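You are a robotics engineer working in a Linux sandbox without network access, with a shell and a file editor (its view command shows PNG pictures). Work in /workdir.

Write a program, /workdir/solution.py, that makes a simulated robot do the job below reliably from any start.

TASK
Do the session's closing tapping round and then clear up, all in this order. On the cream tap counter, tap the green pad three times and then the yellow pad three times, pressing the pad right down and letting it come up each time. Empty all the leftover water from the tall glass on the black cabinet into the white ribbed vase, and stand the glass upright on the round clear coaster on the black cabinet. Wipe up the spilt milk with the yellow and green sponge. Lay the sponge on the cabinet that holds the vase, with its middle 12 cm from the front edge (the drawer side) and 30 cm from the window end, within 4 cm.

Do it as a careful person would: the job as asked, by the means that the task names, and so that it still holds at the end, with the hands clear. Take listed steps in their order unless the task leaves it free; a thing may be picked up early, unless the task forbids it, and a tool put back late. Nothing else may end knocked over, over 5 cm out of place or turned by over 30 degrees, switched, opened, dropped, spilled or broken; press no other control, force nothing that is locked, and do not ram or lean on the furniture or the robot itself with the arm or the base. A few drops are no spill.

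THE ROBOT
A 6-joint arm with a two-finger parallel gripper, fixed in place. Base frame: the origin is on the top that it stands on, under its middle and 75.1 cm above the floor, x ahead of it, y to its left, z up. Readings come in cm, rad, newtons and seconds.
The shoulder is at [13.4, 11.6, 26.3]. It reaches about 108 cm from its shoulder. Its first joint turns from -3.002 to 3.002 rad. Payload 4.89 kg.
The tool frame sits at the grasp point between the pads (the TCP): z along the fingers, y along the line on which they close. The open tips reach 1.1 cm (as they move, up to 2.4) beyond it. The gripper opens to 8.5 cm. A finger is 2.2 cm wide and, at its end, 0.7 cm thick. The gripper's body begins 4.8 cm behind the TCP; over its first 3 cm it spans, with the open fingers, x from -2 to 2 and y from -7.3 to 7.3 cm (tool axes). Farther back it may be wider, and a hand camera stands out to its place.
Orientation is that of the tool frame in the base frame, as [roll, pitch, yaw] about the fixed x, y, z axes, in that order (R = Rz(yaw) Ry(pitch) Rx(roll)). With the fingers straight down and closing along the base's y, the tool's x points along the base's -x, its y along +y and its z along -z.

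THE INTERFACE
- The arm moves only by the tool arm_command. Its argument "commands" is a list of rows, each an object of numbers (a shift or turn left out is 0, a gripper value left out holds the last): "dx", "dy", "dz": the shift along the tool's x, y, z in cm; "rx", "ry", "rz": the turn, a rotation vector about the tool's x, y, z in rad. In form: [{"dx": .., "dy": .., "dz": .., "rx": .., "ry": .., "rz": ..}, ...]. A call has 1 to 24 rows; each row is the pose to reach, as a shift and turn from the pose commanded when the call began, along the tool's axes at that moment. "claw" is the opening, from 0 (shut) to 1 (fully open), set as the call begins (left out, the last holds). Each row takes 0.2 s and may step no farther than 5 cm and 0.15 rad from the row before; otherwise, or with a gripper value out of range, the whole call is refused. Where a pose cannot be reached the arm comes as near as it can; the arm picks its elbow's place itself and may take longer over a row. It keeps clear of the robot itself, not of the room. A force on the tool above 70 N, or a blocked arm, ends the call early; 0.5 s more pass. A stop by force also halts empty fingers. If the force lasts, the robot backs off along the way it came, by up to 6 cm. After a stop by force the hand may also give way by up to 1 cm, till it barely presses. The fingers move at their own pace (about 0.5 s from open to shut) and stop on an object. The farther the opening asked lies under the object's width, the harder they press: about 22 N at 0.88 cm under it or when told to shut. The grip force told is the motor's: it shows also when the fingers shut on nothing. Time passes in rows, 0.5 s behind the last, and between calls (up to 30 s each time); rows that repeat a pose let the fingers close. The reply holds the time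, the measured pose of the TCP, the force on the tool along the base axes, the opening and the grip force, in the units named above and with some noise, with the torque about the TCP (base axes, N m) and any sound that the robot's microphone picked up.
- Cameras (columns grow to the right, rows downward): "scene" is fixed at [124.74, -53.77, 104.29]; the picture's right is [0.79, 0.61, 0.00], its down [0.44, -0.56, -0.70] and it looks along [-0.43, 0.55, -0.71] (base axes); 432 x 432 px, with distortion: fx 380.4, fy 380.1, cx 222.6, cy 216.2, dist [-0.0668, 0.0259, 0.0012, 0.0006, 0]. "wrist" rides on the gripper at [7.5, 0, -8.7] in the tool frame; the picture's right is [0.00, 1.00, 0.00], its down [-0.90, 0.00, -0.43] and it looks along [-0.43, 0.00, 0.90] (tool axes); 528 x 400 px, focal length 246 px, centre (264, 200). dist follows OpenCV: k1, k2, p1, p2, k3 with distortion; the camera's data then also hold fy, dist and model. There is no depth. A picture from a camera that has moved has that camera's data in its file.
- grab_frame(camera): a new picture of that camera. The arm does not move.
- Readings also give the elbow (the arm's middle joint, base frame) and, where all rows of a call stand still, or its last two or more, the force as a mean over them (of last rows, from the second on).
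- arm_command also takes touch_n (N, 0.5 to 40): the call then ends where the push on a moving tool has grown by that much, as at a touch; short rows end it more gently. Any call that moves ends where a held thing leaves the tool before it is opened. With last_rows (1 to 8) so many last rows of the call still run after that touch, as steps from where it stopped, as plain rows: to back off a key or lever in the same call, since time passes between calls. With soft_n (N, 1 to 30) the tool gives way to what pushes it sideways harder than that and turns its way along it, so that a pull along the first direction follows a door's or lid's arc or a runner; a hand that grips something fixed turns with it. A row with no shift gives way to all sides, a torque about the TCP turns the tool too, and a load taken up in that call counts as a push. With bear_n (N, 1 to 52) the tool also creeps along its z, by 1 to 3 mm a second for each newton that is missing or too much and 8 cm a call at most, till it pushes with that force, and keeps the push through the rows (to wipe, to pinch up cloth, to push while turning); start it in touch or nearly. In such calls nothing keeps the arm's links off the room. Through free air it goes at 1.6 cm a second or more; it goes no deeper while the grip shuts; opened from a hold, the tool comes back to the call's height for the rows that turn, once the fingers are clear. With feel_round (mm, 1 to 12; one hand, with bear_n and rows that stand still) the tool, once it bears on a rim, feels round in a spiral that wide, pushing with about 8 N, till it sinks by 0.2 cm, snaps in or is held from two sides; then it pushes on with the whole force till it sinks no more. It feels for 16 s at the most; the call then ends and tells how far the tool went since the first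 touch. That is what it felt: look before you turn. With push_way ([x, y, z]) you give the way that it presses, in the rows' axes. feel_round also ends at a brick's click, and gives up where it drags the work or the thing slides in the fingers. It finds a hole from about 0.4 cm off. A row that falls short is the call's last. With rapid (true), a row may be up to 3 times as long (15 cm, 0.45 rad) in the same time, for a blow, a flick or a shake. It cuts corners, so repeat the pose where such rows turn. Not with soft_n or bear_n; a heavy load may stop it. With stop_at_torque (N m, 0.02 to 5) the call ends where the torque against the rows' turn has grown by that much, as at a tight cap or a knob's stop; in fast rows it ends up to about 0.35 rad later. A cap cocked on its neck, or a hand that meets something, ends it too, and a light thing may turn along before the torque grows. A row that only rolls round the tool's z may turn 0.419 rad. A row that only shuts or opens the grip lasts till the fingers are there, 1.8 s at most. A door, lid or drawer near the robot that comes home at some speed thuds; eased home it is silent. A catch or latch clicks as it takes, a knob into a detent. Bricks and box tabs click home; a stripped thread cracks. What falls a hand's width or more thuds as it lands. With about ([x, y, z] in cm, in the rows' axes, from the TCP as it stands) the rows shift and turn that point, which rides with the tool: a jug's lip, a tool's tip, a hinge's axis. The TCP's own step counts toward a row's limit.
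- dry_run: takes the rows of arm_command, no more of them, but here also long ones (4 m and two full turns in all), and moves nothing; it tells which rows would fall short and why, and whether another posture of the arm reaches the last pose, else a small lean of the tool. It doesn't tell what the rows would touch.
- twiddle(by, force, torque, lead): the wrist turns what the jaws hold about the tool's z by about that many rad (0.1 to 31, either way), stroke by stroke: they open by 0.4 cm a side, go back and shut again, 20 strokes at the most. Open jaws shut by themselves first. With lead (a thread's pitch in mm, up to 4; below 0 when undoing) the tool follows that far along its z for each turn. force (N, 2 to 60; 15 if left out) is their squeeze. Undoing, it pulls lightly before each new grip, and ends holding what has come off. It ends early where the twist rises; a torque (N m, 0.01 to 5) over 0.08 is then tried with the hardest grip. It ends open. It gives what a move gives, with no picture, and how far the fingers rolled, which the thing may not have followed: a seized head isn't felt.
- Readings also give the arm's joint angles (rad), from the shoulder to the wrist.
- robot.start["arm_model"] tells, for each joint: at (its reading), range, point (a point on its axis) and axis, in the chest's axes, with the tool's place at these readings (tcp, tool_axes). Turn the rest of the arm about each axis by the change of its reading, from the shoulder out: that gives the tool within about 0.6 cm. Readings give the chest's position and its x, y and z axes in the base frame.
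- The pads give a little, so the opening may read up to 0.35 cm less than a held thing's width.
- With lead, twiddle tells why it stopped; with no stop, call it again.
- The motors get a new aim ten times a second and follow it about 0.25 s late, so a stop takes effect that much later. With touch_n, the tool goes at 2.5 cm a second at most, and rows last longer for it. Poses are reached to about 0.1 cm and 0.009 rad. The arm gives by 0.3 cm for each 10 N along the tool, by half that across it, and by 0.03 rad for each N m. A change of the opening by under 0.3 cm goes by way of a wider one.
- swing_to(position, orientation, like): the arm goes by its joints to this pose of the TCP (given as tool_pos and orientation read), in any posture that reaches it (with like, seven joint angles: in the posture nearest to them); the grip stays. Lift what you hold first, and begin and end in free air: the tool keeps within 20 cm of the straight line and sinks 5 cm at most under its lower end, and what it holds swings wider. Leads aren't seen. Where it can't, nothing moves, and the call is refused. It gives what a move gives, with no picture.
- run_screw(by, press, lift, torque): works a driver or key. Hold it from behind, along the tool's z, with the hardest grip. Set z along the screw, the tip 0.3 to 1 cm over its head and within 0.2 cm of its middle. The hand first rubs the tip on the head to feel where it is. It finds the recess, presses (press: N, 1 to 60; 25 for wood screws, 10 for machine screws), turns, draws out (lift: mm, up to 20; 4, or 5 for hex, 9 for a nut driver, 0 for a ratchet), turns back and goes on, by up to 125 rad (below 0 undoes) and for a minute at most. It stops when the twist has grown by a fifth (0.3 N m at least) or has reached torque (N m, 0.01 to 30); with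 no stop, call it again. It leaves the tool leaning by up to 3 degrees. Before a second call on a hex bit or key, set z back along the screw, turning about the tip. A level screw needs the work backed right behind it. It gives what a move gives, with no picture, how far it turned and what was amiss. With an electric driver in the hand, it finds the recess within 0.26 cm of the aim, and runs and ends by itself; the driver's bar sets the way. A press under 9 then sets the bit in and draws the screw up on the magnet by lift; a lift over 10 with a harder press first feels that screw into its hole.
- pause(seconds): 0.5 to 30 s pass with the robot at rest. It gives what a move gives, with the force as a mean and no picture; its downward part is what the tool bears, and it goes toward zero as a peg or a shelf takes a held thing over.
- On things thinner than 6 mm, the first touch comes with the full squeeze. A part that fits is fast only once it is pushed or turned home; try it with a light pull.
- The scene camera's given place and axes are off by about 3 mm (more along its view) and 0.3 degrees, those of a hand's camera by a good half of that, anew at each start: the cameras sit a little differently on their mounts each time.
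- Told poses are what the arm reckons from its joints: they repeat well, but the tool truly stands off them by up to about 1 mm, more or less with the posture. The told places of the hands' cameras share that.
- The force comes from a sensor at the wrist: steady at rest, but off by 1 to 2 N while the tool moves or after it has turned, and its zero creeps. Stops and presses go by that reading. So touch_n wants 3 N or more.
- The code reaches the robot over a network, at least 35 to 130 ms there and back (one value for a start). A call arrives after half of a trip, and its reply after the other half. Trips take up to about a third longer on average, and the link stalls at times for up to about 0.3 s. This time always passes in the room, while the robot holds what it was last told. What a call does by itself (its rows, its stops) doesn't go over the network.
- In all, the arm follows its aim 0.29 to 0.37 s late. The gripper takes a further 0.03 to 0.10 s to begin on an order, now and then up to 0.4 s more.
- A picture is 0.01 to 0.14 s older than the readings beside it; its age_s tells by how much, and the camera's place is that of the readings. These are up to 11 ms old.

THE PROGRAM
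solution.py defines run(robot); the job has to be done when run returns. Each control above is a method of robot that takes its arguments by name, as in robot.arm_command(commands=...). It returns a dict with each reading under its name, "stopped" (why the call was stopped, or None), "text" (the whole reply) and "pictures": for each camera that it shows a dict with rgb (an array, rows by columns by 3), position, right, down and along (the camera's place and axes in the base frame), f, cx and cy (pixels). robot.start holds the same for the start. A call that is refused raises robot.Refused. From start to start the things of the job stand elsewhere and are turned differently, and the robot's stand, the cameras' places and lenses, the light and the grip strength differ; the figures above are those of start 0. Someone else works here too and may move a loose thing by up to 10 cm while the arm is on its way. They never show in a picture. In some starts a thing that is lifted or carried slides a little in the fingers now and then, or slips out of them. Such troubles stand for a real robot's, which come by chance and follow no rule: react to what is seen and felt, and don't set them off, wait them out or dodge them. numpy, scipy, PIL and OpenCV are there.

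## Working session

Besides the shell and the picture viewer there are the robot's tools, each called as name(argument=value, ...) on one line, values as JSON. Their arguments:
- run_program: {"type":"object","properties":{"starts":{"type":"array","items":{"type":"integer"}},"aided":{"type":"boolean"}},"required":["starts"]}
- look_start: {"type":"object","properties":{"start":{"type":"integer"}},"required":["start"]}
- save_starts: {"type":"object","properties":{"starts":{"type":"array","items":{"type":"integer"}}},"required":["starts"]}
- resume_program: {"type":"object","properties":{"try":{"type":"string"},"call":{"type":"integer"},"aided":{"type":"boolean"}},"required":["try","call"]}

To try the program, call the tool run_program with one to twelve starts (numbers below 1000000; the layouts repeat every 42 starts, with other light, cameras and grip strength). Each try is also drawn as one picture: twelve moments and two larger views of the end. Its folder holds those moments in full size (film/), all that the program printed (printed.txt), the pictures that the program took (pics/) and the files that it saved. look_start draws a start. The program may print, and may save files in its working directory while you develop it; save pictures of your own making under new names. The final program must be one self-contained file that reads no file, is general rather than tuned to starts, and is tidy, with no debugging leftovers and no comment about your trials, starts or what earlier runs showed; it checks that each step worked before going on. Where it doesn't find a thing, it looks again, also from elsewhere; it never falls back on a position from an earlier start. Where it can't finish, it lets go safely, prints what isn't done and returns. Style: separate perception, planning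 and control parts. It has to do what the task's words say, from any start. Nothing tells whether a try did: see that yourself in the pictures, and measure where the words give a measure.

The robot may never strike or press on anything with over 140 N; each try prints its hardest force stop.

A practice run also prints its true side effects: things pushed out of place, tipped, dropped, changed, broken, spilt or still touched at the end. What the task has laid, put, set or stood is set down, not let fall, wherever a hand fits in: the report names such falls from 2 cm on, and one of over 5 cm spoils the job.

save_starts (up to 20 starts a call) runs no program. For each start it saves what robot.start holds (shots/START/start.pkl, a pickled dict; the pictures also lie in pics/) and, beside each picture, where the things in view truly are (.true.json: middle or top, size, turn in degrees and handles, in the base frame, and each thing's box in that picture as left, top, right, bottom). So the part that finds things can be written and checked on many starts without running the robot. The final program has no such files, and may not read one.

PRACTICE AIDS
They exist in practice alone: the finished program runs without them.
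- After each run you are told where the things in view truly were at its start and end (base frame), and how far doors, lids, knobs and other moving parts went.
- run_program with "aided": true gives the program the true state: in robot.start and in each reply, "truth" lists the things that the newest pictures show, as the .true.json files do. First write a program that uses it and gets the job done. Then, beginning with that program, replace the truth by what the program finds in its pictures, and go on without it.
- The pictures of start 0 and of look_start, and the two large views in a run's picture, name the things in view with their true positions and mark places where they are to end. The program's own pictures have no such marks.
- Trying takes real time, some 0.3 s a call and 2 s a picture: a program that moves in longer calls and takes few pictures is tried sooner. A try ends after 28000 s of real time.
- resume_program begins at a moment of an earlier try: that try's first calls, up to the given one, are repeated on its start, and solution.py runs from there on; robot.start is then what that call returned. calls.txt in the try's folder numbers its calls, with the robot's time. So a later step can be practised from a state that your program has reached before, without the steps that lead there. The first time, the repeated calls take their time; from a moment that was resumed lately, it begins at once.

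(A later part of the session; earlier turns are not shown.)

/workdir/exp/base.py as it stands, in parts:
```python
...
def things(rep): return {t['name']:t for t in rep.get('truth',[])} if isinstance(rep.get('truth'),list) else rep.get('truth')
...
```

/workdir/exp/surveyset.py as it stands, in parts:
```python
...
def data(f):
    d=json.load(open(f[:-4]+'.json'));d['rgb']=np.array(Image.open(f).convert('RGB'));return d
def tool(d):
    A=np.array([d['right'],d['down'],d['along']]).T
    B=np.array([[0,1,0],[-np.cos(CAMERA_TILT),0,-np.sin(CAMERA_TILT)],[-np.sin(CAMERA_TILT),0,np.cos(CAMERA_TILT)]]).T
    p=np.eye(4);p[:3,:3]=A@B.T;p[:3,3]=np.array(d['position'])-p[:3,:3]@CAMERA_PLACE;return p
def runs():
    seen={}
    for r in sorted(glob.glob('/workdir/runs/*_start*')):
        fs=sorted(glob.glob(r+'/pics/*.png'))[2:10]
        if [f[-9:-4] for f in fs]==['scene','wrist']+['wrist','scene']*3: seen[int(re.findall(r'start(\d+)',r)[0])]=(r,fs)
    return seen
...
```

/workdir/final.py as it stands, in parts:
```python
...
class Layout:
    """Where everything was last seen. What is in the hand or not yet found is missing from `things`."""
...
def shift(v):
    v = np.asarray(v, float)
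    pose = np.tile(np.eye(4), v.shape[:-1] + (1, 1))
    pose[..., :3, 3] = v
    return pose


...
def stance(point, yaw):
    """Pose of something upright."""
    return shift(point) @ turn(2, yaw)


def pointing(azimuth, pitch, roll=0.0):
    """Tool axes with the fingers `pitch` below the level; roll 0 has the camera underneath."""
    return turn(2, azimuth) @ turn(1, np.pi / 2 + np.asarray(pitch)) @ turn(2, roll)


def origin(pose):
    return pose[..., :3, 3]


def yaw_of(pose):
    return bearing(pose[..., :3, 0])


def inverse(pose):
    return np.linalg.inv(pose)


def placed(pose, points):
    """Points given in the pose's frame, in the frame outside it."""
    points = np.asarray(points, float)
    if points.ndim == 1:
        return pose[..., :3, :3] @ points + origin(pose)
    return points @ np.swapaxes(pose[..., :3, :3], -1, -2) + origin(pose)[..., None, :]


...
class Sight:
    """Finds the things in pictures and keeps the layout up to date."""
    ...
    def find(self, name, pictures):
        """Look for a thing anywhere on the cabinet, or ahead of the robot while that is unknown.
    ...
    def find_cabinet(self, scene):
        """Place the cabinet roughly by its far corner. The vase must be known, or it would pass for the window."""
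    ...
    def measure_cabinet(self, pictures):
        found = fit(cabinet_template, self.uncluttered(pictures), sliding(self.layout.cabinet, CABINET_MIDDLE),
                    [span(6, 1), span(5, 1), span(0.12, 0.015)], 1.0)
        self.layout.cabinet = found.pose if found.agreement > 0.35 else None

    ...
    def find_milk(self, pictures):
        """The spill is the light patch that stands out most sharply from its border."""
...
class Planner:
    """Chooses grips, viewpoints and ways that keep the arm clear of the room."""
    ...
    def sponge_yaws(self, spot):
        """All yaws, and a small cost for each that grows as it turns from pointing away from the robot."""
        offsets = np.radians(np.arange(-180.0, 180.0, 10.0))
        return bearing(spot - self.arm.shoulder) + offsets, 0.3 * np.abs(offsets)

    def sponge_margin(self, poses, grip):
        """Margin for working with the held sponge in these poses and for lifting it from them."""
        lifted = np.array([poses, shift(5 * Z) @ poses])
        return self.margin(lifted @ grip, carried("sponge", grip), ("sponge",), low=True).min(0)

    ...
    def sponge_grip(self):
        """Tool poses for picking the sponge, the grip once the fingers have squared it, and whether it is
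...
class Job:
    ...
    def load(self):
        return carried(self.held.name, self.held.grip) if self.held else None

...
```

```bash
cd /workdir && ls runs | grep '^047' ; cat exp/t_milk1.py; cat exp/fake.py; cat runs/047*662591*/printed.txt
```

```text
047_start202991
047_start30224
047_start505382
047_start541539
047_start566712
047_start608274
047_start60931
047_start662591
047_start66873
047_start694959
047_start84470
047_start883008
from exp.surveyset import *
import sys
n=int(sys.argv[1]);r,fs=runs()[n];K,P,T,cab=load(n,fs)
lay=Layout();S=Sight(lay)
for k in ('vase','counter','sponge'): S.find(k,P[:2])
S.find_cabinet(P[1]);S.measure_cabinet(P[:2]);S.measure_cabinet(P[2:]);print(err(lay.cabinet,cab))
for k in ('vase','counter','sponge','glass'): S.find(k,P[2:])
S.find_milk(P[2:]);S.find('coaster',P[2:])
print({k:norm(origin(v)-origin(T[k])).round(1) for k,v in lay.things.items()})
print('milk',placed(inverse(cab),lay.milk.mean(0)).round(1),len(lay.milk)*.16)
cells,white=S.whiteness(P[2:])
labels, count = ndimage.label(ndimage.binary_opening(white.filled(0) > 0.45, iterations=2))
for patch in (labels == l for l in range(1, count + 1)):
    print(placed(inverse(cab),cells[patch].mean(0)).round(1),'area %.0f'%(patch.sum()*.16),'in %.2f border %.2f'%(np.median(white.filled(0)[patch]),np.percentile(white.filled(0.6)[S.border(patch)], 70)),'masked border %.2f'%white.mask[S.border(patch)].mean())
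ims=[]
for f,u in zip([fs[i] for i in (2,3,4,5,6,7)],S.uncluttered(P[2:])):
    pix=u.project(cells);im=cv2.remap(data(f)['rgb'],pix,None,cv2.INTER_LINEAR);im[u.shows(pix)==0]=(60,0,0);ims.append(im[::-1])
w=np.dstack([np.clip(white.filled(0)*200,0,255).astype(np.uint8)]*3);w[white.mask]=(60,0,0);ims+=[w[::-1]];v=w.copy();v[KDTree(lay.milk).query(cells)[0]<0.1]=(0,255,0);ims+=[v[::-1]]
Image.fromarray(cv2.resize(np.vstack([np.hstack(ims[0::2]),np.hstack(ims[1::2])]),None,fx=2.3,fy=2.3)).save('tmp/a.png')
"""dry run of the Job with a kinematic arm and noisy truth"""
from dev import *
import dev,sys,io,contextlib,traceback
from multiprocessing import Pool
from exp.study4 import world
class Refused(Exception): pass
def one(a):
    i,seed,move=a
    rng=np.random.default_rng(1000*seed+i);true,TP=world(i);out=[];st=truth.start(i)
    class R:
        start=st;Refused=Refused
    J=Job(R);A=J.arm;S=J.sight;lay=J.layout;W=dict(m=9,t=0,held=None,wiped=0)
    def noisy(p,s,y=0): return shift(np.r_[rng.normal(0,s,2),0])@p@turn(2,rng.normal(0,y))
    if move:
        n=['sponge','glass','coaster'][seed%3]
        for _ in range(200):
            old=true.things.pop(n);p=shift(heading(rng.uniform(0,7))*rng.uniform(4,10))@old@turn(2,rng.uniform(-.4,.4)*(n=='sponge'));l=placed(inverse(true.cabinet),origin(p))
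            d=min(TP.distance(origin(p)+h*Z) if 0 else TP.distance((origin(p)+h*Z)[None])[0] for h in (2,8,15))
            if d>9.5 and l[1]>7 and l[1]<46.5 and -84<l[0]<-12 and KDTree(true.milk).query(origin(p))[0]>7: true.things[n]=p;out.append('moved %s to %s'%(n,l[:2].round(0)));break
            true.things[n]=old
    def send(poses,**o):
        steps=np.concatenate([A.pose[None],poses]);d,a=apart(steps[:-1],steps[1:])
        if d.max()>5 or a.max()>0.15 or len(poses)>24: raise Refused('row %.1f %.2f'%(d.max(),a.max()))
        A.stopped=None;W['t']+=0.2*len(poses)+0.6
        if 'touch_n' in o:
            if J.held: z=(poses@inverse(J.held.grip))[:,2,3]-(0.5 if J.held.name=='glass' else 0)
            elif A.gap<1: z=poses[:,2,3]-6.7
            else: z=np.ones(len(poses))
            if z.min()<0: poses=poses[:np.argmax(z<0)+1];A.stopped='touch';A.clicks+=1
        sl=TP.arm.solve(poses)[1].min()
        if sl<-0.3: out.append('REACH %.1f'%sl)
        ign=('sponge','glass','counter','coaster') if poses[:,2,3].min()<14 else ()
        m=TP.margin(poses,J.load(),ign,True).min()
        if m<W['m']: W['m']=m;W['at']=[f.name for f in traceback.extract_stack()][-7:-2]
        A.pose=poses[-1];return not A.stopped
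    def claw(o):
        A.gap=8.5*o;A.squeeze=0
        if o<0.7:
            for n,g in (('glass',6.7),('sponge',3.7)):
                if n in true.things and norm(flat(origin(A.pose)-origin(true.things[n])))<3.5 and A.pose[2,3]<13: A.gap,A.squeeze=g,8;W['held']=(n,inverse(A.pose)@true.things.pop(n));break
        elif W['held']:
            n,r=W['held'];p=A.pose@r;true.things[n]=stance(flat(origin(p)),yaw_of(p));W['held']=None
    A.send=send;A.claw=claw;A.pinch=claw;A.rest=lambda s:None;A.picture=lambda c:None;wt=iter([4,1]*99);A.weight=lambda:next(wt)
    J.picture=lambda c:None;J.look=lambda:None;dev.Picture=lambda d:None
    def find(n,p): 
        if n in true.things: lay.things[n]=noisy(true.things[n],0.3,0.02*(n in('sponge','counter')))
    def track(n,p): lay.things[n]=noisy(true.things[n],0.2,0.012*(n in('sponge','counter')));return True
    def cab(p): lay.cabinet=true.cabinet@shift([rng.normal(-.2,.45),rng.normal(.3,.4),0])@shift(CABINET_MIDDLE)@turn(2,rng.normal(0,0.005))@shift(-CABINET_MIDDLE)
    def milk(p): lay.milk=true.milk
    def left(p):
        W['wiped']+=1;return None if len(p)<2 else []
    S.find,S.track,S.find_cabinet,S.measure_cabinet,S.find_milk,S.milk_left=find,track,cab,cab,milk,left
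    S.notice_moves=lambda p:None;S.needle=lambda p:None;S.gripped_glass=lambda p,e:e;S.sponge_clings=lambda p,l:False
    rec=J.recover
    def recover(): out.append('SETBACK %r'%(sys._getframe(1).f_locals.get('setback') or sys.exc_info()[1],));rec()
    J.recover=recover;ts=J.take_sponge;N=[0]
    def take():
        N[0]+=not J.held;ts()
    J.take_sponge=take
    b=io.StringIO()
    try:
        with contextlib.redirect_stdout(b): J.run()
    except Exception: out.append(traceback.format_exc())
    ok='is done' in b.getvalue()
    return ok,W['m'],'%2d/%d %s t %.0f picks %d minmargin %.1f %s %s'%(i,seed,'ok' if ok else b.getvalue().strip()[:60],W['t'],N[0],W['m'],W.get('at') if W['m']<0 else '',' '.join(out))
if __name__=='__main__':
    seeds=range(int(sys.argv[1]),int(sys.argv[2]));move=int(sys.argv[3]);L=[int(x) for x in sys.argv[4:]] or range(42)
    with Pool(2) as p: R=p.map(one,[(i,s,move) for s in seeds for i in L],1)
    for ok,m,t in R:
        if not ok or m<-0.2 or 'SETBACK' in t or 'REACH' in t or len(R)<50: print(t)
    print(sum(r[0] for r in R),'of',len(R))
Stopped: there is no room to wipe. Not done: wipe up the milk; lay the sponge in its place.
```

```bash
cd /workdir && cat src/p1_see.py
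```

```text
# ======================================================================================
# Perception
# ======================================================================================

class Picture:
    """A camera's picture as maps to match against, and the part of it that the robot leaves free."""

    def __init__(self, data):
        self.eye = np.array(data["position"])
        self.axes = np.array([data["right"], data["down"], data["along"]], np.float32)
        self.focus = np.array([data["f"], data.get("fy", data["f"])], np.float32)
        self.centre = np.array([data["cx"], data["cy"]], np.float32)
        self.distortion = data.get("dist")
        red, green, blue = np.moveaxis(np.log(data["rgb"].astype(np.float32) + 10), -1, 0)
        light = (red + green + blue) / 3
        self.maps = {("light", 0): light, ("edge", 0): self.edge_map(light), ("green", 0): green - red,
                     ("red", 0): red - green, ("yellow", 0): (red + green) / 2 - blue}
        self.free = np.zeros(light.shape, np.uint8)
        self.free[2:-2, 2:-2] = 1

    @staticmethod
    def edge_map(light):
        """Doubled direction of the slope, of length near 1 on any line that stands out of the grain."""
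        smooth = cv2.GaussianBlur(light, (0, 0), 0.8)
        slope = cv2.Sobel(smooth, -1, 1, 0) + 1j * cv2.Sobel(smooth, -1, 0, 1)
        doubled = slope ** 2 / (np.abs(slope) ** 2 + (2.0 * np.median(np.abs(slope))) ** 2)
        return np.dstack([doubled.real, doubled.imag]).astype(np.float32)

    def project(self, points):
        """Pixels (column, row) of points in the base frame; what is out of the lens's field lies far off."""
        local = (points - self.eye).astype(np.float32) @ self.axes.T
        depth = np.maximum(local[..., 2], 1e-3)
        x, y = local[..., 0] / depth, local[..., 1] / depth
        if self.distortion is not None:
            k1, k2, p1, p2, k3 = map(float, self.distortion)
            square = np.minimum(x * x + y * y, 1.5)
            gain = 1 + square * (k1 + square * (k2 + square * k3))
            x, y = (x * gain + 2 * p1 * x * y + p2 * (square + 2 * x * x),
                    y * gain + 2 * p2 * x * y + p1 * (square + 2 * y * y))
        return np.clip(np.stack([x, y], -1) * self.focus + self.centre, -5000, 5000)

    def read(self, name, pixels, blur=0.0):
        """A map at these pixels (a two-dimensional array of them), blurred by about so many pixels."""
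        level = 0 if blur < 0.5 else 2 ** (round(2 * np.log2(blur)) / 2)
        if (name, level) not in self.maps:
            self.maps[name, level] = cv2.GaussianBlur(self.maps[name, 0], (0, 0), level)
        return cv2.remap(self.maps[name, level], pixels, None, cv2.INTER_LINEAR, borderMode=cv2.BORDER_REPLICATE)

    def shows(self, pixels):
        return cv2.remap(self.free, pixels, None, cv2.INTER_NEAREST)

    def without(self, bodies):
        """The picture with these bodies, each a cloud of points, blanked out."""
        picture = copy.copy(self)
        picture.free = self.free.copy()
        for body in bodies:
            ahead = body[(body - self.eye) @ self.axes[2] > 1.0]
            if len(ahead) > 2:
                cv2.fillConvexPoly(picture.free, cv2.convexHull(self.project(ahead).astype(np.int32)), 0)
        return picture

    def without_fingers(self, gap):
        """The hand camera's picture with the fingers and the palm blanked out."""
        rows, columns = np.indices(self.free.shape)
        aside, down = np.abs(columns - self.centre[0]) / self.focus[0], (rows - self.centre[1]) / self.focus[1]
        between, beside = (aside < 0.038 * gap) & (down < 0.64), (aside > 0.25 + 0.05 * gap) & (down < 0.33)
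        picture = copy.copy(self)
        picture.free = self.free & ((down < 0.12) | between | beside)
        return picture


@dataclass
class Probes:
    """Pairs of points on a thing. In the map "edge" a line should run from a to b;
    in any other map a should exceed b by `contrast`."""
    name: str
    a: np.ndarray
    b: np.ndarray
    weight: float = 1.0
    contrast: float = 1.0

    def match(self, picture, poses, blur):
        """For each pose, the agreement (up to `weight`) and how much of that weight was in view."""
        a, b = picture.project(placed(poses, self.a)), picture.project(placed(poses, self.b))
        shown = picture.shows(a) & picture.shows(b)
        if self.name == "edge":
            (x, y), slope = np.moveaxis(b - a, -1, 0), picture.read("edge", (a + b) / 2, blur)
            agreement = ((y * y - x * x) * slope[..., 0] - 2 * x * y * slope[..., 1]) / (x * x + y * y + 1e-6)
        else:
            step = picture.read(self.name, a, blur) - picture.read(self.name, b, blur)
            agreement = np.clip(step / self.contrast, -1, 1)
        return self.weight * np.array([(agreement * shown).mean(-1), shown.mean(-1)])


def lines(points, weight=1.0):
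    return Probes("edge", points[..., :-1, :], points[..., 1:, :], weight)


def circle(radius, height, count=32):
    return ring(radius, height, count)[np.arange(count + 1) % count]


def rectangle(half, height, count=6):
    corners = np.c_[np.array([[1, 1], [-1, 1], [-1, -1], [1, -1], [1, 1]]) * half, np.full(5, height)]
    sides = [np.linspace(a, b, count, endpoint=False) for a, b in itertools.pairwise(corners)]
    return np.vstack(sides + [corners[:1]])


# Each template gives the probes of a thing for a camera at `eye` in the thing's own frame.

def counter_template(eye):
    pads = [Probes(name, np.r_[place, 0] + ring(1.3, PAD_TOP, 6), np.r_[place, 0] + ring(2.9, 4.2, 6), 0.22, contrast)
            for (name, place), contrast in zip(PAD_PLACES.items(), (0.3, 0.6, 0.55))]
    return pads + [lines(rectangle(COUNTER_HALF - 0.3, COUNTER_TOP), 0.34)]


def needle_template(eye):
    needle = np.linspace([0.9, 0, 3.9], [2.3, 0, 3.9], 6)
    return [Probes("red", needle, needle + side * Y, 0.3, 0.6) for side in (-0.5, 0.5)] + [
        Probes("yellow", ring(0.3, 4.0, 8), ring(0.8, 4.0, 8), 0.4, 0.7)]


def sponge_template(eye):
    borders = [Probes("green", *(rectangle(SPONGE_HALF + side * width, SPONGE_HEIGHT, 4)[1:] for side in (-1, 1)),
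                      weight, 0.35) for width, weight in ((0.6, 0.5), (0.2, 0.25))]
    return borders + [lines(rectangle(SPONGE_HALF, SPONGE_HEIGHT, 4), 0.25)]


def belly_outline(eye, swell):
    """The lower part of the outline of the vase's belly, taken as a spheroid and enlarged by `swell`."""
    seen_from = (eye - BELLY_MIDDLE)[..., None, :] / BELLY_HALF
    far, towards = np.maximum(norm(seen_from), 1.1)[..., None], unit(seen_from)
    side, angles = unit(np.cross(Z, towards)), np.linspace(0.3, -np.pi - 0.3, 21)[:, None]
    outward = np.cos(angles) * side + np.sin(angles) * np.cross(towards, side)
    return BELLY_MIDDLE + swell * BELLY_HALF * (towards / far + np.sqrt(1 - far ** -2) * outward)


def mouth_template(eye):
    lip, hole = (ring(VASE_MOUTH + width, VASE_HEIGHT, 24) for width in (0.5, -0.8))
    return [lines(circle(VASE_MOUTH, VASE_HEIGHT), 0.4), Probes("light", lip, hole, 0.6, 0.6)]


def vase_template(eye):
    return mouth_template(eye) + [lines(belly_outline(eye, 1.0), 0.2),
                                  Probes("light", belly_outline(eye, 0.94), belly_outline(eye, 1.06), 0.3, 0.5)]


def glass_sides(eye, lowest, weight):
    graze = np.arccos(np.minimum(GLASS_RADIUS / norm(eye[..., :2]), 1))
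    heights = np.linspace(lowest, GLASS_HEIGHT - 0.7, 11)[:, None] * Z
    return [lines(GLASS_RADIUS * heading(bearing(eye) + side * graze)[..., None, :] + heights, weight / 2)
            for side in (-1, 1)]


def glass_outline_template(eye, weight=1.0):
    rim = lines(circle((GLASS_RADIUS + GLASS_BORE) / 2, GLASS_HEIGHT), 0.56 * weight)
    return [rim] + glass_sides(eye, 2.5, 0.44 * weight)


def glass_template(eye):
    """Its lower part is also lighter than the dark top beside it and in front of it."""
    towards, heights = bearing(eye)[..., None], np.linspace(1.5, 7.0, 6)[:, None] * Z
    front, beside = heading(towards + span(1.2, 0.4)), heading(towards + np.pi / 2)
    flanks = [Probes("light", 2.2 * side + heights, 4.4 * side + heights, 0.06, 0.25) for side in (beside, -beside)]
    return glass_outline_template(eye, 0.8) + flanks + [Probes("light", 2.0 * front + 0.5 * Z, 4.4 * front, 0.08, 0.2)]


def held_glass_template(eye):
    """From so near, the rim shows as a band with two borders."""
    rim = [lines(circle(radius, GLASS_HEIGHT, 48), 0.4) for radius in (GLASS_BORE, GLASS_RADIUS)]
    return rim + glass_sides(eye, 7.0, 0.2)


def coaster_template(eye):
    return [lines(circle(COASTER_RADIUS, 0.6), 0.65),
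            Probes("light", ring(COASTER_RADIUS - 0.6, 0.6, 24), ring(COASTER_RADIUS + 0.8, 0.6, 24), 0.35, 0.15)]


def cabinet_corner_template(eye):
    """The dark top against the lighter wall behind it and the window beside it."""
    back = np.linspace([-4, CABINET_DEPTH, 0], [-CABINET_LENGTH, CABINET_DEPTH, 0], 12)
    end = np.linspace([0, 2, 0], [0, CABINET_DEPTH - 4, 0], 8)
    return [Probes("light", edge + 3 * outward, edge - depth * outward, 0.25, 0.8)
            for edge, outward in ((back, Y), (end, X)) for depth in (4, 12)]


def cabinet_template(eye):
    """The front and back edges, and the outline of the rounded window end."""
    lean = np.arctan2(-eye[..., :1], eye[..., 2:])
    brow = CABINET_ROUNDING * ((np.cos(lean) - 1) * X + (np.sin(lean) - 1) * Z)
    end = brow[..., None, :] + np.linspace(1, CABINET_DEPTH - 4, 17)[:, None] * Y
    along = np.linspace(-6, 6 - CABINET_LENGTH, 25)[:, None] * X
    return [lines(along, 0.4), lines(along + CABINET_DEPTH * Y, 0.2), lines(end, 0.2),
            Probes("light", end + 0.8 * X, end - 0.8 * X, 0.2, 0.5)]


def match(template, pictures, poses, grain):
    """How much speaks for each pose, the agreement of what is in view (up to 1), and how much that is.
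    Details finer than `grain` cm are blurred away. Pictures from one place count as one together."""
    total = np.zeros((2, len(poses)))
    for picture in pictures:
        offset = picture.eye - origin(poses)
        eye = (offset[:, None] @ poses[:, :3, :3])[:, 0]
        blur = max(0.7, 0.6 * grain * picture.focus[0] / np.median(norm(offset)))
        alike = sum(norm(other.eye - picture.eye) < 1.0 for other in pictures)
        total += sum(probes.match(picture, poses, blur) for probes in template(eye)) / alike
    return total[0] / np.sqrt(total[1] + 0.2), total[0] / (total[1] + 0.05), total[1]


@dataclass
class Fit:
    pose: np.ndarray
    support: float
    agreement: float
    shown: float


def fit(template, pictures, pose_of, axes, grain, keep=4, rounds=3):
    """The pose that suits the pictures best. `axes` hold the values to try for each argument of
    `pose_of`; the best few places on that grid are then refined."""
    values = np.array(grid(*axes)).T
    support = np.concatenate([match(template, pictures, pose_of(*part.T), grain)[0]
                              for part in np.array_split(values, len(values) // 6000 + 1)])
    field = support.reshape([len(axis) for axis in axes])
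    peaks = np.flatnonzero(field == ndimage.maximum_filter(field, 3))
    best = values[peaks[np.argsort(-support[peaks])[:keep]]]
    steps = np.array(grid(*[[-2, -1, 0, 1, 2] if len(axes) < 4 else [-1, 0, 1]] * len(axes))).T
    steps = steps * [axis[1] - axis[0] for axis in axes]
    for scale in 0.5 ** np.arange(1, rounds + 1):
        values = best[:, None] + scale * steps
        found = np.array(match(template, pictures, pose_of(*values.reshape(-1, len(axes)).T), scale * grain))
        found = found.reshape(3, len(best), -1)
        index = np.arange(len(best)), found[0].argmax(1)
        best, scores = values[index], found[:, index[0], index[1]]
    winner = scores[0].argmax()
    return Fit(pose_of(*best[winner]), *scores[:, winner])


def sliding(frame, about=np.zeros(3)):
    """`pose_of` for something upright that is shifted from this frame and turned about a point of it."""
    return lambda x, y, yaw=0.0: frame @ stance(about + np.stack([x, y, 0 * x], -1), yaw) @ shift(-about)


def body(name, pose, more=0.6):
    """A cloud of points round a thing."""
    if name in BOXES:
        half, top = BOXES[name]
        return placed(pose, np.vstack([rectangle(half + more, height, 1) for height in (-1.0, top)]))
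    return placed(pose, np.vstack([ring(radius + more, height, 16) for radius, height in OUTLINES[name]]))


@dataclass
class Kind:
    """How a thing is searched for: on what grid (cm), how far turned, and the support that proves it."""
    template: object
    grain: float
    turns: float
    proof: float


KINDS = {"vase": Kind(vase_template, 1.0, 0.0, 0.6), "counter": Kind(counter_template, 2.0, np.pi, 0.52),
         "sponge": Kind(sponge_template, 1.5, np.pi / 2, 0.55), "glass": Kind(glass_template, 0.6, 0.0, 0.58),
         "coaster": Kind(coaster_template, 0.6, 0.0, 0.58)}
# From near by, the vase is measured by its mouth alone and the glass by its outline.
CLOSE_KINDS = {**KINDS, "vase": Kind(mouth_template, 1.0, 0.0, 0.55),
               "glass": Kind(glass_outline_template, 0.6, 0.0, 0.48), "coaster": Kind(coaster_template, 0.6, 0.0, 0.48)}


class Sight:
    """Finds the things in pictures and keeps the layout up to date."""

    MOVED_AT_MOST, NEAR = 13.0, 65.0
    CELL = 0.4

    def __init__(self, layout):
        self.layout = layout

    def uncluttered(self, pictures, sought=None):
        """The pictures with all known things blanked out that could hide or mimic the sought one."""
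        bodies = [body(name, pose) for name, pose in self.layout.things.items() if name not in (sought, "coaster")]
        if sought == "coaster" and self.layout.milk is not None:
            bodies.append((self.layout.milk[:, None] + ring(0.8, 0.0, 6)).reshape(-1, 3))
        return [picture.without(bodies) for picture in pictures]

    def search(self, name, pictures, frame, reach, kinds=KINDS):
        kind = kinds[name]
        axes = [span(side, kind.grain) for side in reach] + ([span(kind.turns, 0.3)] if kind.turns else [])
        return fit(kind.template, self.uncluttered(pictures, name), sliding(frame), axes, kind.grain, 8, 4)

    def find(self, name, pictures):
        """Look for a thing anywhere on the cabinet, or ahead of the robot while that is unknown.
        Where pictures from near by show it, they give its exact place."""
        if self.layout.cabinet is None:
            found = self.search(name, pictures, shift(70 * X), (60, 100))
        else:
            found = self.search(name, pictures, self.layout.cabinet @ shift(CABINET_MIDDLE), (43, 24))
        if found.support > KINDS[name].proof * max(1.0, found.shown) ** 0.25:
            near = [picture for picture in pictures if norm(picture.eye - origin(found.pose)) < self.NEAR]
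            closer = self.search(name, near, found.pose, (3, 3)) if near else found
            self.layout.things[name] = (closer if closer.support > 0.7 * KINDS[name].proof else found).pose

    def track(self, name, picture):
        """Measure a thing from near by. Tells whether it was seen; less proof will do where it was expected."""
        last = self.layout.things[name]
        found = self.search(name, [picture], last, [self.MOVED_AT_MOST] * 2, CLOSE_KINDS)
        seen = found.support > CLOSE_KINDS[name].proof * (0.7 if apart(found.pose, last)[0] < 1.5 else 1.0)
        if seen:
            self.layout.things[name] = found.pose
        return seen

    def notice_moves(self, picture):
        """Update those things that a picture from afar plainly shows in a new place."""
        for name, last in list(self.layout.things.items()):
            here = self.search(name, [picture], last, (1.5, 1.5))
            if here.shown > 0.6 and here.agreement < 0.6 * KINDS[name].proof:
                there = self.search(name, [picture], last, [self.MOVED_AT_MOST] * 2)
                if there.support > KINDS[name].proof:
                    self.layout.things[name] = there.pose

    # ---- the cabinet ----

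    def find_cabinet(self, scene):
        """Place the cabinet roughly by its far corner. The vase must be known, or it would pass for the window."""
        if "vase" not in self.layout.things:
            return
        found = fit(cabinet_corner_template, self.uncluttered([scene]),
                    lambda yaw, x, y: turn(2, yaw) @ shift(x[..., None] * X + y[..., None] * Y),
                    [span(1.5, 0.05), np.arange(80.0, 170.0, 3.0), np.arange(-50.0, 10.0, 3.0)], 3.0, 6, 2)
        if found.agreement > 0.7:
            self.layout.cabinet = found.pose

    def measure_cabinet(self, pictures):
        found = fit(cabinet_template, self.uncluttered(pictures), sliding(self.layout.cabinet, CABINET_MIDDLE),
                    [span(6, 1), span(5, 1), span(0.12, 0.015)], 1.0)
        self.layout.cabinet = found.pose if found.agreement > 0.35 else None

    # ---- the counter's dial ----

    def needle(self, picture):
        """The needle's direction on the counter, or None where it can't be read."""
        dial = self.layout.things["counter"] @ shift(DIAL_PLACE)
        found = fit(needle_template, [picture], sliding(dial), [span(0.8, 0.2)] * 2 + [span(np.pi, 0.1)], 0.2)
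        return yaw_of(inverse(dial) @ found.pose) if found.support > 0.5 else None

    # ---- the glass in the hand ----

    @staticmethod
    def gripped_glass(picture, expected):
        """The pose that the glass seems to have while it still stands between the fingers, or None."""
        found = fit(held_glass_template, [picture], lambda x, y, z: expected @ shift(np.stack([x, y, z], -1)),
                    [span(1.5, 0.25), span(0.75, 0.25), span(1.0, 0.25)], 0.25, 4, 4)
        return found.pose if found.support > 0.35 else None

    @staticmethod
    def slipped_glass(picture, expected, height):
        """The same after it may have slid or tipped between the pads, which hold it at this height."""
        def pose_of(x, z, tip=0.0):
            return expected @ shift(height * Z) @ turn(1, tip) @ shift(x[..., None] * X + (z - height)[..., None] * Z)

        slides = [span(0.75, 0.25), np.arange(-3.5, 1.1, 0.25)]
        slid, tipped = (fit(held_glass_template, [picture], pose_of, axes, 0.25, 4, 4)
                        for axes in (slides, slides + [span(0.3, 0.04)]))
        found = tipped if tipped.support > slid.support + 0.1 else slid
        return found.pose if found.support > 0.35 else None

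    # ---- the sponge ----

    def sponge_clings(self, picture, lift):
        """Whether the sponge has come up with the open hand, which has risen from it by `lift`."""
        lying = self.layout.things["sponge"]
        found = fit(sponge_template, [picture], lambda x, y, z, yaw: lying @ stance(np.stack([x, y, z], -1), yaw),
                    [span(3.0, 1.0), span(3.0, 1.0), np.linspace(0, lift, 5), span(0.45, 0.15)], 1.0)
        return found.support > 0.35 and found.pose[2, 3] > lift / 2

    # ---- the milk ----

    def whiteness(self, pictures):
        """Cells of the cabinet's top, and how much lighter than their surroundings most views show them."""
        x, y = np.meshgrid(np.arange(6 - CABINET_LENGTH, -6, self.CELL), np.arange(2, CABINET_DEPTH - 2, self.CELL))
        cells = placed(self.layout.cabinet, np.stack([x, y, 0 * x], -1))
        window, layers = int(15 / self.CELL), []
        for picture in self.uncluttered(pictures):
            pixels = picture.project(cells)
            light = np.ma.masked_where(picture.shows(pixels) == 0, picture.read("light", pixels, 1.0))
            if light.count():
                ground = ndimage.grey_opening(light.filled(light.max()), window)
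                layers.append(light - np.maximum(ground, np.ma.median(light)))
        return cells, np.ma.median(np.ma.array(layers), 0) if layers else np.ma.masked_all(x.shape)

    @staticmethod
    def border(patch):
        return ndimage.binary_dilation(patch, iterations=5) & ~ndimage.binary_dilation(patch, iterations=2)

    def find_milk(self, pictures):
        """The spill is the light patch that stands out most sharply from its border."""
        cells, white = self.whiteness(pictures)
        labels, count = ndimage.label(ndimage.binary_opening(white.filled(0) > 0.45, iterations=2))
        sharpest = 0.4
        for patch in (labels == label for label in range(1, count + 1)):
            step = np.median(white.filled(0)[patch]) - np.percentile(white.filled(0.6)[self.border(patch)], 70)
            if patch.sum() * self.CELL ** 2 > 8 and step > sharpest:
                sharpest, self.layout.milk = step, cells[patch]

    def milk_left(self, pictures):
        """Cells at or beside the spill that still look milky, or None where it isn't all in view."""
        cells, white = self.whiteness(pictures)
        near = KDTree(self.layout.milk).query(cells)[0] < 2.0
        if white[near].count() < 0.95 * near.sum():
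            return None
        clean = np.median(white[ndimage.binary_dilation(near, iterations=6)].compressed())
        return cells[near & (white.filled(0) > clean + 0.45)]
```

```bash
cd /workdir && cat src/p0_head.py src/p3_control.py; cat exp/surveyset.py; cat exp/study4.py; ls runs/047_start662591 runs/047_start662591/pics; cat runs/047_start662591/calls.txt | tail -60
```

```text
"""Closing round at the black cabinet: tap the counter, empty the glass into the vase,
stand it on the coaster, wipe up the milk and lay the sponge in its place.

Lengths are in cm, angles in rad, forces in N. Poses are 4 x 4 matrices in the base frame;
the geometry helpers work on whole stacks of them at once.

Parts: shapes, geometry, perception, planning, control, the job.
"""
import copy
import itertools
from dataclasses import dataclass, field

import cv2
import numpy as np
from scipy import ndimage
from scipy.sparse.csgraph import dijkstra
from scipy.spatial import KDTree
from scipy.spatial.transform import Rotation

# ======================================================================================
# Shapes of the things and of the furniture
# ======================================================================================

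COUNTER_HALF, COUNTER_TOP, PAD_TOP = np.array([11.0, 7.5]), 3.6, 4.9
PAD_PLACES = {"green": (-7.0, -4.0), "yellow": (0.0, -4.0), "red": (7.0, -4.0)}
DIAL_PLACE, DIAL_STEP = (-4.6, 2.8, 0.0), np.radians(12.15)

GLASS_RADIUS, GLASS_BORE, GLASS_HEIGHT = 3.42, 3.2, 15.8
COASTER_RADIUS, COASTER_HEIGHT, COASTER_FLOOR = 4.55, 0.85, 0.5
VASE_HEIGHT, VASE_MOUTH = 27.2, 4.8
BELLY_MIDDLE, BELLY_HALF = np.array([0.0, 0.0, 15.0]), np.array([10.75, 10.75, 14.0])
SPONGE_HALF, SPONGE_HEIGHT = np.array([4.7, 3.1]), 3.1

# Boxes as half sides and height, round things as a convex (radius, height) outline.
BOXES = {"counter": (COUNTER_HALF, PAD_TOP), "sponge": (SPONGE_HALF, SPONGE_HEIGHT)}
OUTLINES = {name: np.array(outline, float) for name, outline in {
    "vase": [[0, 0], [4.8, 0], [7.6, 4], [9.7, 8.5], [11.0, 13], [11.3, 17], [10.5, 21], [8.5, 24.5],
             [5.8, 27.3], [0, 27.3]],
    "glass": [[0, 0], [GLASS_RADIUS, 0], [GLASS_RADIUS, GLASS_HEIGHT], [0, GLASS_HEIGHT]],
    "coaster": [[0, 0], [COASTER_RADIUS, 0], [COASTER_RADIUS, COASTER_HEIGHT], [0, COASTER_HEIGHT]]}.items()}

# The cabinet's frame has its origin at the front corner on the window end:
# x runs along the front edge towards the window, y towards the wall.
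CABINET_LENGTH, CABINET_DEPTH, CABINET_ROUNDING = 92.0, 53.4, 5.0
CABINET_MIDDLE = np.array([-CABINET_LENGTH / 2, CABINET_DEPTH / 2, 0.0])
PICTURE_CASE = (np.array([-101.0, 47.3, 18.2]), np.array([-13.0, 70.0, 300.0]))

TAPS = 3
SPONGE_GOAL = np.array([-30.0, 12.0, 0.0])


@dataclass
class Layout:
    """Where everything was last seen. What is in the hand or not yet found is missing from `things`."""
    cabinet: np.ndarray = None
    things: dict = field(default_factory=dict)
    milk: np.ndarray = None
    surveyed: bool = False


class Setback(Exception):
    """A step went wrong in a way that another attempt may mend."""


class NoRoom(Setback):
    """No plan was found, perhaps because a thing is not where it is taken to be."""


class Unfinished(Exception):
    """A step of the job cannot be done."""


# ======================================================================================
# Geometry
# ======================================================================================

X, Y, Z = np.eye(3)


def dot(a, b):
    return (a * b).sum(-1)


def norm(v):
    return np.linalg.norm(v, axis=-1)


def unit(v):
    return v / norm(v)[..., None]


def heading(angle):
    angle = np.asarray(angle, float)
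    return np.stack([np.cos(angle), np.sin(angle), np.zeros_like(angle)], -1)


def bearing(v):
    return np.arctan2(v[..., 1], v[..., 0])


def wrap(angle, period=2 * np.pi):
    return (angle + period / 2) % period - period / 2


def flat(point):
    return point * [1.0, 1.0, 0.0]


def shift(v):
    v = np.asarray(v, float)
    pose = np.tile(np.eye(4), v.shape[:-1] + (1, 1))
    pose[..., :3, 3] = v
    return pose


def turn(axis, angle):
    """Turn about the x (0), y (1) or z (2) axis."""
    angle = np.asarray(angle, float)
    pose = np.tile(np.eye(4), angle.shape + (1, 1))
    i, j = (axis + 1) % 3, (axis + 2) % 3
    pose[..., i, i] = pose[..., j, j] = np.cos(angle)
    pose[..., j, i] = np.sin(angle)
    pose[..., i, j] = -np.sin(angle)
    return pose


def stance(point, yaw):
    """Pose of something upright."""
    return shift(point) @ turn(2, yaw)


def pointing(azimuth, pitch, roll=0.0):
    """Tool axes with the fingers `pitch` below the level; roll 0 has the camera underneath."""
    return turn(2, azimuth) @ turn(1, np.pi / 2 + np.asarray(pitch)) @ turn(2, roll)


def origin(pose):
    return pose[..., :3, 3]


def yaw_of(pose):
    return bearing(pose[..., :3, 0])


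def inverse(pose):
    return np.linalg.inv(pose)


def placed(pose, points):
    """Points given in the pose's frame, in the frame outside it."""
    points = np.asarray(points, float)
    if points.ndim == 1:
        return pose[..., :3, :3] @ points + origin(pose)
    return points @ np.swapaxes(pose[..., :3, :3], -1, -2) + origin(pose)[..., None, :]


def turn_between(a, b):
    """Rotation vector from pose a to pose b, in a's axes."""
    return Rotation.from_matrix(np.swapaxes(a[..., :3, :3], -1, -2) @ b[..., :3, :3]).as_rotvec()


def blend(a, b, share):
    """Poses on the straight way from a to b."""
    share = np.asarray(share, float)[..., None]
    pose = shift(origin(a) + share * (origin(b) - origin(a)))
    pose[..., :3, :3] = a[:3, :3] @ Rotation.from_rotvec(share * turn_between(a, b)).as_matrix()
    return pose


def ring(radius, height, count):
    return radius * heading(np.arange(count) * 2 * np.pi / count) + height * Z


def grid(*values):
    """Every combination of the values, as one flat array for each of them."""
    return [axis.ravel() for axis in np.meshgrid(*values, indexing="ij")]


def span(reach, step):
    return step * np.arange(-round(reach / step), round(reach / step) + 1)


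def apart(a, b):
    """Distance and angle between two poses."""
    return norm(origin(a) - origin(b)), norm(turn_between(a, b))


# ======================================================================================
# Control
# ======================================================================================

class Arm:
    """Sends poses to the robot as rows and keeps its latest readings."""

    MAX_ROWS = 24
    # Paces, as the most cm and rad in a row.
    FAST, CARRY, TIP, RUB, CAREFUL, GROPE = (4.6, 0.11), (2.6, 0.07), (2.0, 0.08), (1.5, 0.04), (1.2, 0.05), (0.5, 0.02)

    def __init__(self, robot):
        self.robot, self.clicks = robot, 0
        self.read(robot.start)

    def read(self, reply):
        self.pose = shift(reply["tool_pos"])
        self.pose[:3, :3] = Rotation.from_euler("xyz", reply["orientation"]).as_matrix()
        self.force = np.array(reply["force"])
        self.gap, self.squeeze = reply["finger_gap"], reply["grip_force"]
        self.stopped = reply["stopped"] or ("out of reach" in reply["text"] and "a pose was out of reach")
        self.clicks += "click" in str(reply.get("heard"))

    def send(self, poses, **options):
        """One call through these poses. Tells whether it ran to its end."""
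        steps = np.c_[placed(inverse(self.pose), origin(poses)), turn_between(self.pose, poses)]
        rows = [dict(zip(("dx", "dy", "dz", "rx", "ry", "rz"), map(float, step))) for step in steps]
        self.read(self.robot.arm_command(commands=rows, **options))
        return not self.stopped

    def follow(self, poses, pace, **options):
        """Go from here along the poses, easing in and out of every call."""
        poses = np.concatenate([self.pose[None], poses])
        rows = np.maximum(norm(np.diff(origin(poses), axis=0)) / pace[0],
                          norm(turn_between(poses[:-1], poses[1:])) / pace[1])
        progress = np.r_[0.0, np.cumsum(rows + 1e-6)]
        ease = 3
        calls = int(np.ceil(progress[-1] / (self.MAX_ROWS - ease - 1)))
        for begin, end in itertools.pairwise(np.linspace(0, progress[-1], calls + 1)):
            speed = np.convolve(np.ones(int(np.ceil(end - begin))), np.ones(ease))
            places = np.interp(begin + (end - begin) * np.cumsum(speed) / speed.sum(), progress, range(len(poses)))
            index = np.minimum(places.astype(int), len(poses) - 2)
            if not self.send(np.array([blend(poses[i], poses[i + 1], at - i) for i, at in zip(index, places)]),
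                             **options):
                raise Setback(self.stopped)

    def travel(self, legs, pace):
        for leg in legs:
            self.follow(leg[1:], pace)

    def move(self, goal, pace=CARRY, **options):
        self.follow(goal[None], pace, **options)

    def move_by(self, offset, pace=CARRY):
        self.move(shift(offset) @ self.pose, pace)

    def feel(self, offset, force, step):
        """Go by the offset, `step` cm a row, till the push has grown by `force`. Tells whether it did."""
        goal = shift(offset) @ self.pose
        count = int(np.ceil(norm(offset) / step))
        poses = blend(self.pose, goal, np.arange(1, count + 1) / count)
        return not all(self.send(poses[i:i + self.MAX_ROWS], touch_n=force) for i in range(0, count, self.MAX_ROWS))

    def rub(self, poses, force):
        """Go along the poses, at whatever height makes the sensor read this push from below."""
        level = shift((self.pose[2, 3] - poses[:, 2, 3])[:, None] * Z) @ poses
        self.follow(level, self.RUB, bear_n=max(force, 1.0), push_way=(self.pose[:3, :3].T @ -Z).tolist())

    def claw(self, opening):
        self.read(self.robot.arm_command(commands=[{}] * 5, claw=opening))

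    def pinch(self, opening):
        """Close gently, in small steps, from fully open."""
        for step in np.linspace(0.85, opening, 5):
            self.read(self.robot.arm_command(commands=[{}], claw=float(step)))

    def rest(self, seconds):
        self.read(self.robot.pause(seconds=seconds))

    def weight(self):
        """What the tool bears, as a mean at rest."""
        self.rest(1.5)
        return -self.force[2]

    def picture(self, camera):
        return self.robot.grab_frame(camera=camera)["pictures"][camera]
from dev import *
import json,glob,re,os,pickle
from PIL import Image
def data(f):
    d=json.load(open(f[:-4]+'.json'));d['rgb']=np.array(Image.open(f).convert('RGB'));return d
def tool(d):
    A=np.array([d['right'],d['down'],d['along']]).T
    B=np.array([[0,1,0],[-np.cos(CAMERA_TILT),0,-np.sin(CAMERA_TILT)],[-np.sin(CAMERA_TILT),0,np.cos(CAMERA_TILT)]]).T
    p=np.eye(4);p[:3,:3]=A@B.T;p[:3,3]=np.array(d['position'])-p[:3,:3]@CAMERA_PLACE;return p
def runs():
    seen={}
    for r in sorted(glob.glob('/workdir/runs/*_start*')):
        fs=sorted(glob.glob(r+'/pics/*.png'))[2:10]
        if [f[-9:-4] for f in fs]==['scene','wrist']+['wrist','scene']*3: seen[int(re.findall(r'start(\d+)',r)[0])]=(r,fs)
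    return seen
def load(n,fs):
    K=Kinematics(truth.start(n%42));P=[]
    for w,s in ((1,0),(2,3),(4,5),(6,7)):
        dw,ds=data(fs[w]),data(fs[s]);p=tool(dw)
        P+=[pic(dict(cam=dw,name='wrist',gap=8.5,pose=p),K),pic(dict(cam=ds,name='scene',gap=8.5,pose=p),K)]
    return K,P,true_poses(truth.load(n%42)),true_cab(n%42)
if __name__=='__main__':
    R=runs();print(len(R),[(n,os.path.basename(r)[:3]) for n,(r,_) in R.items()])
from dev import *
import sys
from multiprocessing import Pool
def world(i):
    T=truth.load(i);lay=Layout(true_cab(i),true_poses(T),None,True)
    lay.milk=placed(lay.cabinet,np.array([-46,11.5,0])+np.vstack([ring(4.2,0,12),ring(2,0,6)]))
    return lay,Planner(Kinematics(truth.start(i)),lay)
def one(i):
    lay,P=world(i);o='%2d'%i;C=inverse(lay.cabinet)
    try:
        way=P.glass_grip(True);grip=inverse(stance(origin(lay.things['glass']),bearing(way[-1][:3,2])))@way[-1]
        o+=" h %.1f p %.0f"%(grip[2,3],np.degrees(np.arcsin(-grip[2,2])));lay.things.pop('glass')
        w,m=P.pour(grip);o+=' pour %.1f way %.0f'%(m,np.degrees(bearing((C@w[90])[:3,2])))
        lip=placed(w[90],[0,0,GLASS_HEIGHT])-GLASS_RADIUS*Z;o+=' lip %s'%(lip-origin(lay.things['vase'])).round(1)
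        P.glass_way(origin(lay.things['coaster']),grip)
        lay.things['glass']=lay.things['coaster']
        way,g,firm=P.sponge_grip();rel=inverse(lay.things['sponge'])@way[-1]
        o+=(" firm" if firm else " LIGHT")+' | sponge along %.1f pitch %.0f cam %s skew %.0f side %.0f'%(g[0,3],np.degrees(np.arcsin(-g[2,2])),'top' if g[0,0]>0 else 'under',np.degrees(wrap(bearing(rel[:3,1]) -np.pi/2,np.pi)),np.degrees(np.arcsin(rel[2,1])))+' m %.1f'%P.path_margin(way,None,('sponge',),True)
    except Setback as e: o+=' FAIL '+str(e)
    return o
if __name__=='__main__':
    with Pool(4) as p: print('\n'.join(p.map(one,range(42))))
runs/047_start662591:
calls.txt
film
film.png
pics
printed.txt
solution.py

runs/047_start662591/pics:
000_scene.json
000_scene.png
000_wrist.json
000_wrist.png
001_scene.json
001_scene.png
002_wrist.json
002_wrist.png
006_wrist.json
006_wrist.png
007_scene.json
007_scene.png
010_wrist.json
010_wrist.png
011_scene.json
011_scene.png
014_wrist.json
014_wrist.png
015_scene.json
015_scene.png
018_scene.json
018_scene.png
022_wrist.json
022_wrist.png
028_wrist.json
028_wrist.png
029_scene.json
029_scene.png
031_wrist.json
031_wrist.png
037_wrist.json
037_wrist.png
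038_scene.json
038_scene.png
040_wrist.json
040_wrist.png
046_wrist.json
046_wrist.png
048_scene.json
048_scene.png
050_wrist.json
050_wrist.png
056_wrist.json
056_wrist.png
057_scene.json
057_scene.png
059_wrist.json
059_wrist.png
065_wrist.json
065_wrist.png
066_scene.json
066_scene.png
068_wrist.json
068_wrist.png
074_wrist.json
074_wrist.png
077_scene.json
077_scene.png
080_wrist.json
080_wrist.png
082_wrist.json
082_wrist.png
086_wrist.json
086_wrist.png
088_wrist.json
088_wrist.png
089_scene.json
089_scene.png
093_wrist.json
093_wrist.png
095_wrist.json
095_wrist.png
102_wrist.json
102_wrist.png
107_scene.json
107_scene.png
111_wrist.json
111_wrist.png
113_wrist.json
113_wrist.png
115_wrist.json
115_wrist.png
121_wrist.json
121_wrist.png
123_scene.json
123_scene.png
127_wrist.json
127_wrist.png
137_scene.json
137_scene.png
139_scene.json
139_scene.png
141_scene.json
141_scene.png
143_scene.json
143_scene.png
145_scene.json
145_scene.png
158_wrist.json
158_wrist.png
76 109.0 s grab_frame
77 113.3 s arm_command
78 116.7 s arm_command
79 116.8 s grab_frame
80 121.6 s arm_command
81 121.7 s grab_frame
82 123.1 s arm_command
83 125.2 s pause
84 128.6 s arm_command
85 132.2 s pause
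86 132.2 s grab_frame
87 136.5 s arm_command
88 138.6 s pause
89 142.1 s arm_command
90 142.2 s grab_frame
91 147.2 s arm_command
92 151.4 s arm_command
93 151.5 s grab_frame
94 153.7 s arm_command
95 153.8 s grab_frame
96 157.2 s arm_command
97 157.3 s grab_frame
98 159.3 s arm_command
99 164.5 s arm_command
100 166.5 s arm_command
101 170.4 s arm_command
102 170.5 s grab_frame
103 172.3 s arm_command
104 172.4 s grab_frame
105 176.6 s arm_command
106 181.5 s arm_command
107 181.7 s grab_frame
108 183.1 s arm_command
109 186.4 s arm_command
110 187.5 s arm_command
111 188.7 s arm_command
112 189.8 s arm_command
113 190.9 s arm_command
114 192.8 s arm_command
115 194.6 s arm_command
116 194.7 s grab_frame
117 196.3 s arm_command
118 196.4 s grab_frame
119 198.0 s arm_command
120 198.1 s grab_frame
121 199.7 s arm_command
122 199.8 s grab_frame
123 201.4 s arm_command
124 201.5 s grab_frame
125 203.1 s arm_command
126 205.7 s arm_command
127 210.1 s arm_command
128 214.4 s arm_command
129 218.9 s arm_command
130 220.4 s arm_command
131 222.5 s pause
132 225.7 s arm_command
133 227.8 s arm_command
134 229.8 s arm_command
135 229.8 s grab_frame
```

```bash
cd /workdir && cat > exp/t_wipe39.py <<'E'
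from exp.surveyset import *
from exp.study4 import world
import sys
n=662591;r,fs=runs()[n];K,P,T,cab=load(n,fs)
lay=Layout();S=Sight(lay)
for k in ('vase','counter','sponge'): S.find(k,P[:2])
S.find_cabinet(P[1]);S.measure_cabinet(P[:2]);S.measure_cabinet(P[2:])
for k in ('vase','counter','sponge','glass'): S.find(k,P[2:])
S.find_milk(P[2:]);S.find('coaster',P[2:]);lay.surveyed=True
lay.things['glass']=lay.things['coaster']
C=inverse(lay.cabinet)
for k,v in lay.things.items(): print(k,origin(C@v).round(1),np.degrees(yaw_of(C@v)).round(0))
PL=Planner(K,lay)
way,grip,firm=PL.sponge_grip()
print('grip',grip.round(2),firm)
w=tool(data(r+'/pics/127_wrist.png'));print('actual above',w.round(2));print('planned above',way[0].round(2))
lay.things.pop('sponge')
def wm(grip):
    middle = lay.milk.mean(0)
    yaws, cost = PL.sponge_yaws(middle)
    frames = stance(middle, yaws)
    milk = placed(inverse(frames), lay.milk)
    low, high = milk.min(1) - 1.5 * X, milk.max(1) + 1.5 * X
    corners = np.array([np.where([x, y, True], low, high) for x in (True, False) for y in (True, False)])
    return PL.sponge_margin(frames @ shift(corners), grip).min(0)
print(wm(grip).round(1))
for roll in (0,np.pi):
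  for p in (90,78,68,58,48,40):
    print(roll,p,wm(shift(2.8*Z)@pointing(0.0,np.radians(p),roll)).max().round(1))
for k in ('137','139'):
    d=data(r+'/pics/%s_scene.png'%k)
E
./py exp/t_wipe39.py
```

```text
vase [-17.   30.6   0. ] 0.0
counter [-68.2  12.6   0. ] 0.0
sponge [-18.8  10.3   0. ] -25.0
glass [-65.3  32.9   0. ] 0.0
coaster [-65.3  32.9   0. ] 0.0
grip [[ 0.98  0.    0.21  0.  ]
 [ 0.   -1.    0.    0.  ]
 [ 0.21  0.   -0.98  2.8 ]
 [ 0.    0.    0.    1.  ]] True
actual above [[ 3.400e-01 -9.400e-01  7.000e-02  6.882e+01]
 [-9.200e-01 -3.500e-01 -1.900e-01 -7.187e+01]
 [ 2.100e-01  0.000e+00 -9.800e-01  8.950e+00]
 [ 0.000e+00  0.000e+00  0.000e+00  1.000e+00]]
planned above [[ 3.400e-01 -9.400e-01  7.000e-02  6.889e+01]
 [-9.200e-01 -3.500e-01 -1.900e-01 -7.187e+01]
 [ 2.100e-01  0.000e+00 -9.800e-01  8.800e+00]
 [ 0.000e+00  0.000e+00  0.000e+00  1.000e+00]]
[ 0.1  0.1 -0.4 -0.7 -0.7 -0.3 -0.2 -0.3 -0.3  0.  -0.  -0.5 -0.7 -0.7
 -0.5 -0.7 -0.7 -1.2  0.1  0.1 -0.4 -0.7 -0.7 -0.5 -0.7 -0.7 -0.6 -0.
  0.1 -0.2 -0.3 -0.2 -0.3 -0.7 -0.7 -0.6]
0 90 0.1
0 78 0.1
0 68 0.1
0 58 0.1
0 48 -0.0
0 40 -0.0
3.141592653589793 90 0.1
3.141592653589793 78 0.1
3.141592653589793 68 0.1
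3.141592653589793 58 0.1
3.141592653589793 48 -0.0
3.141592653589793 40 -0.0
```

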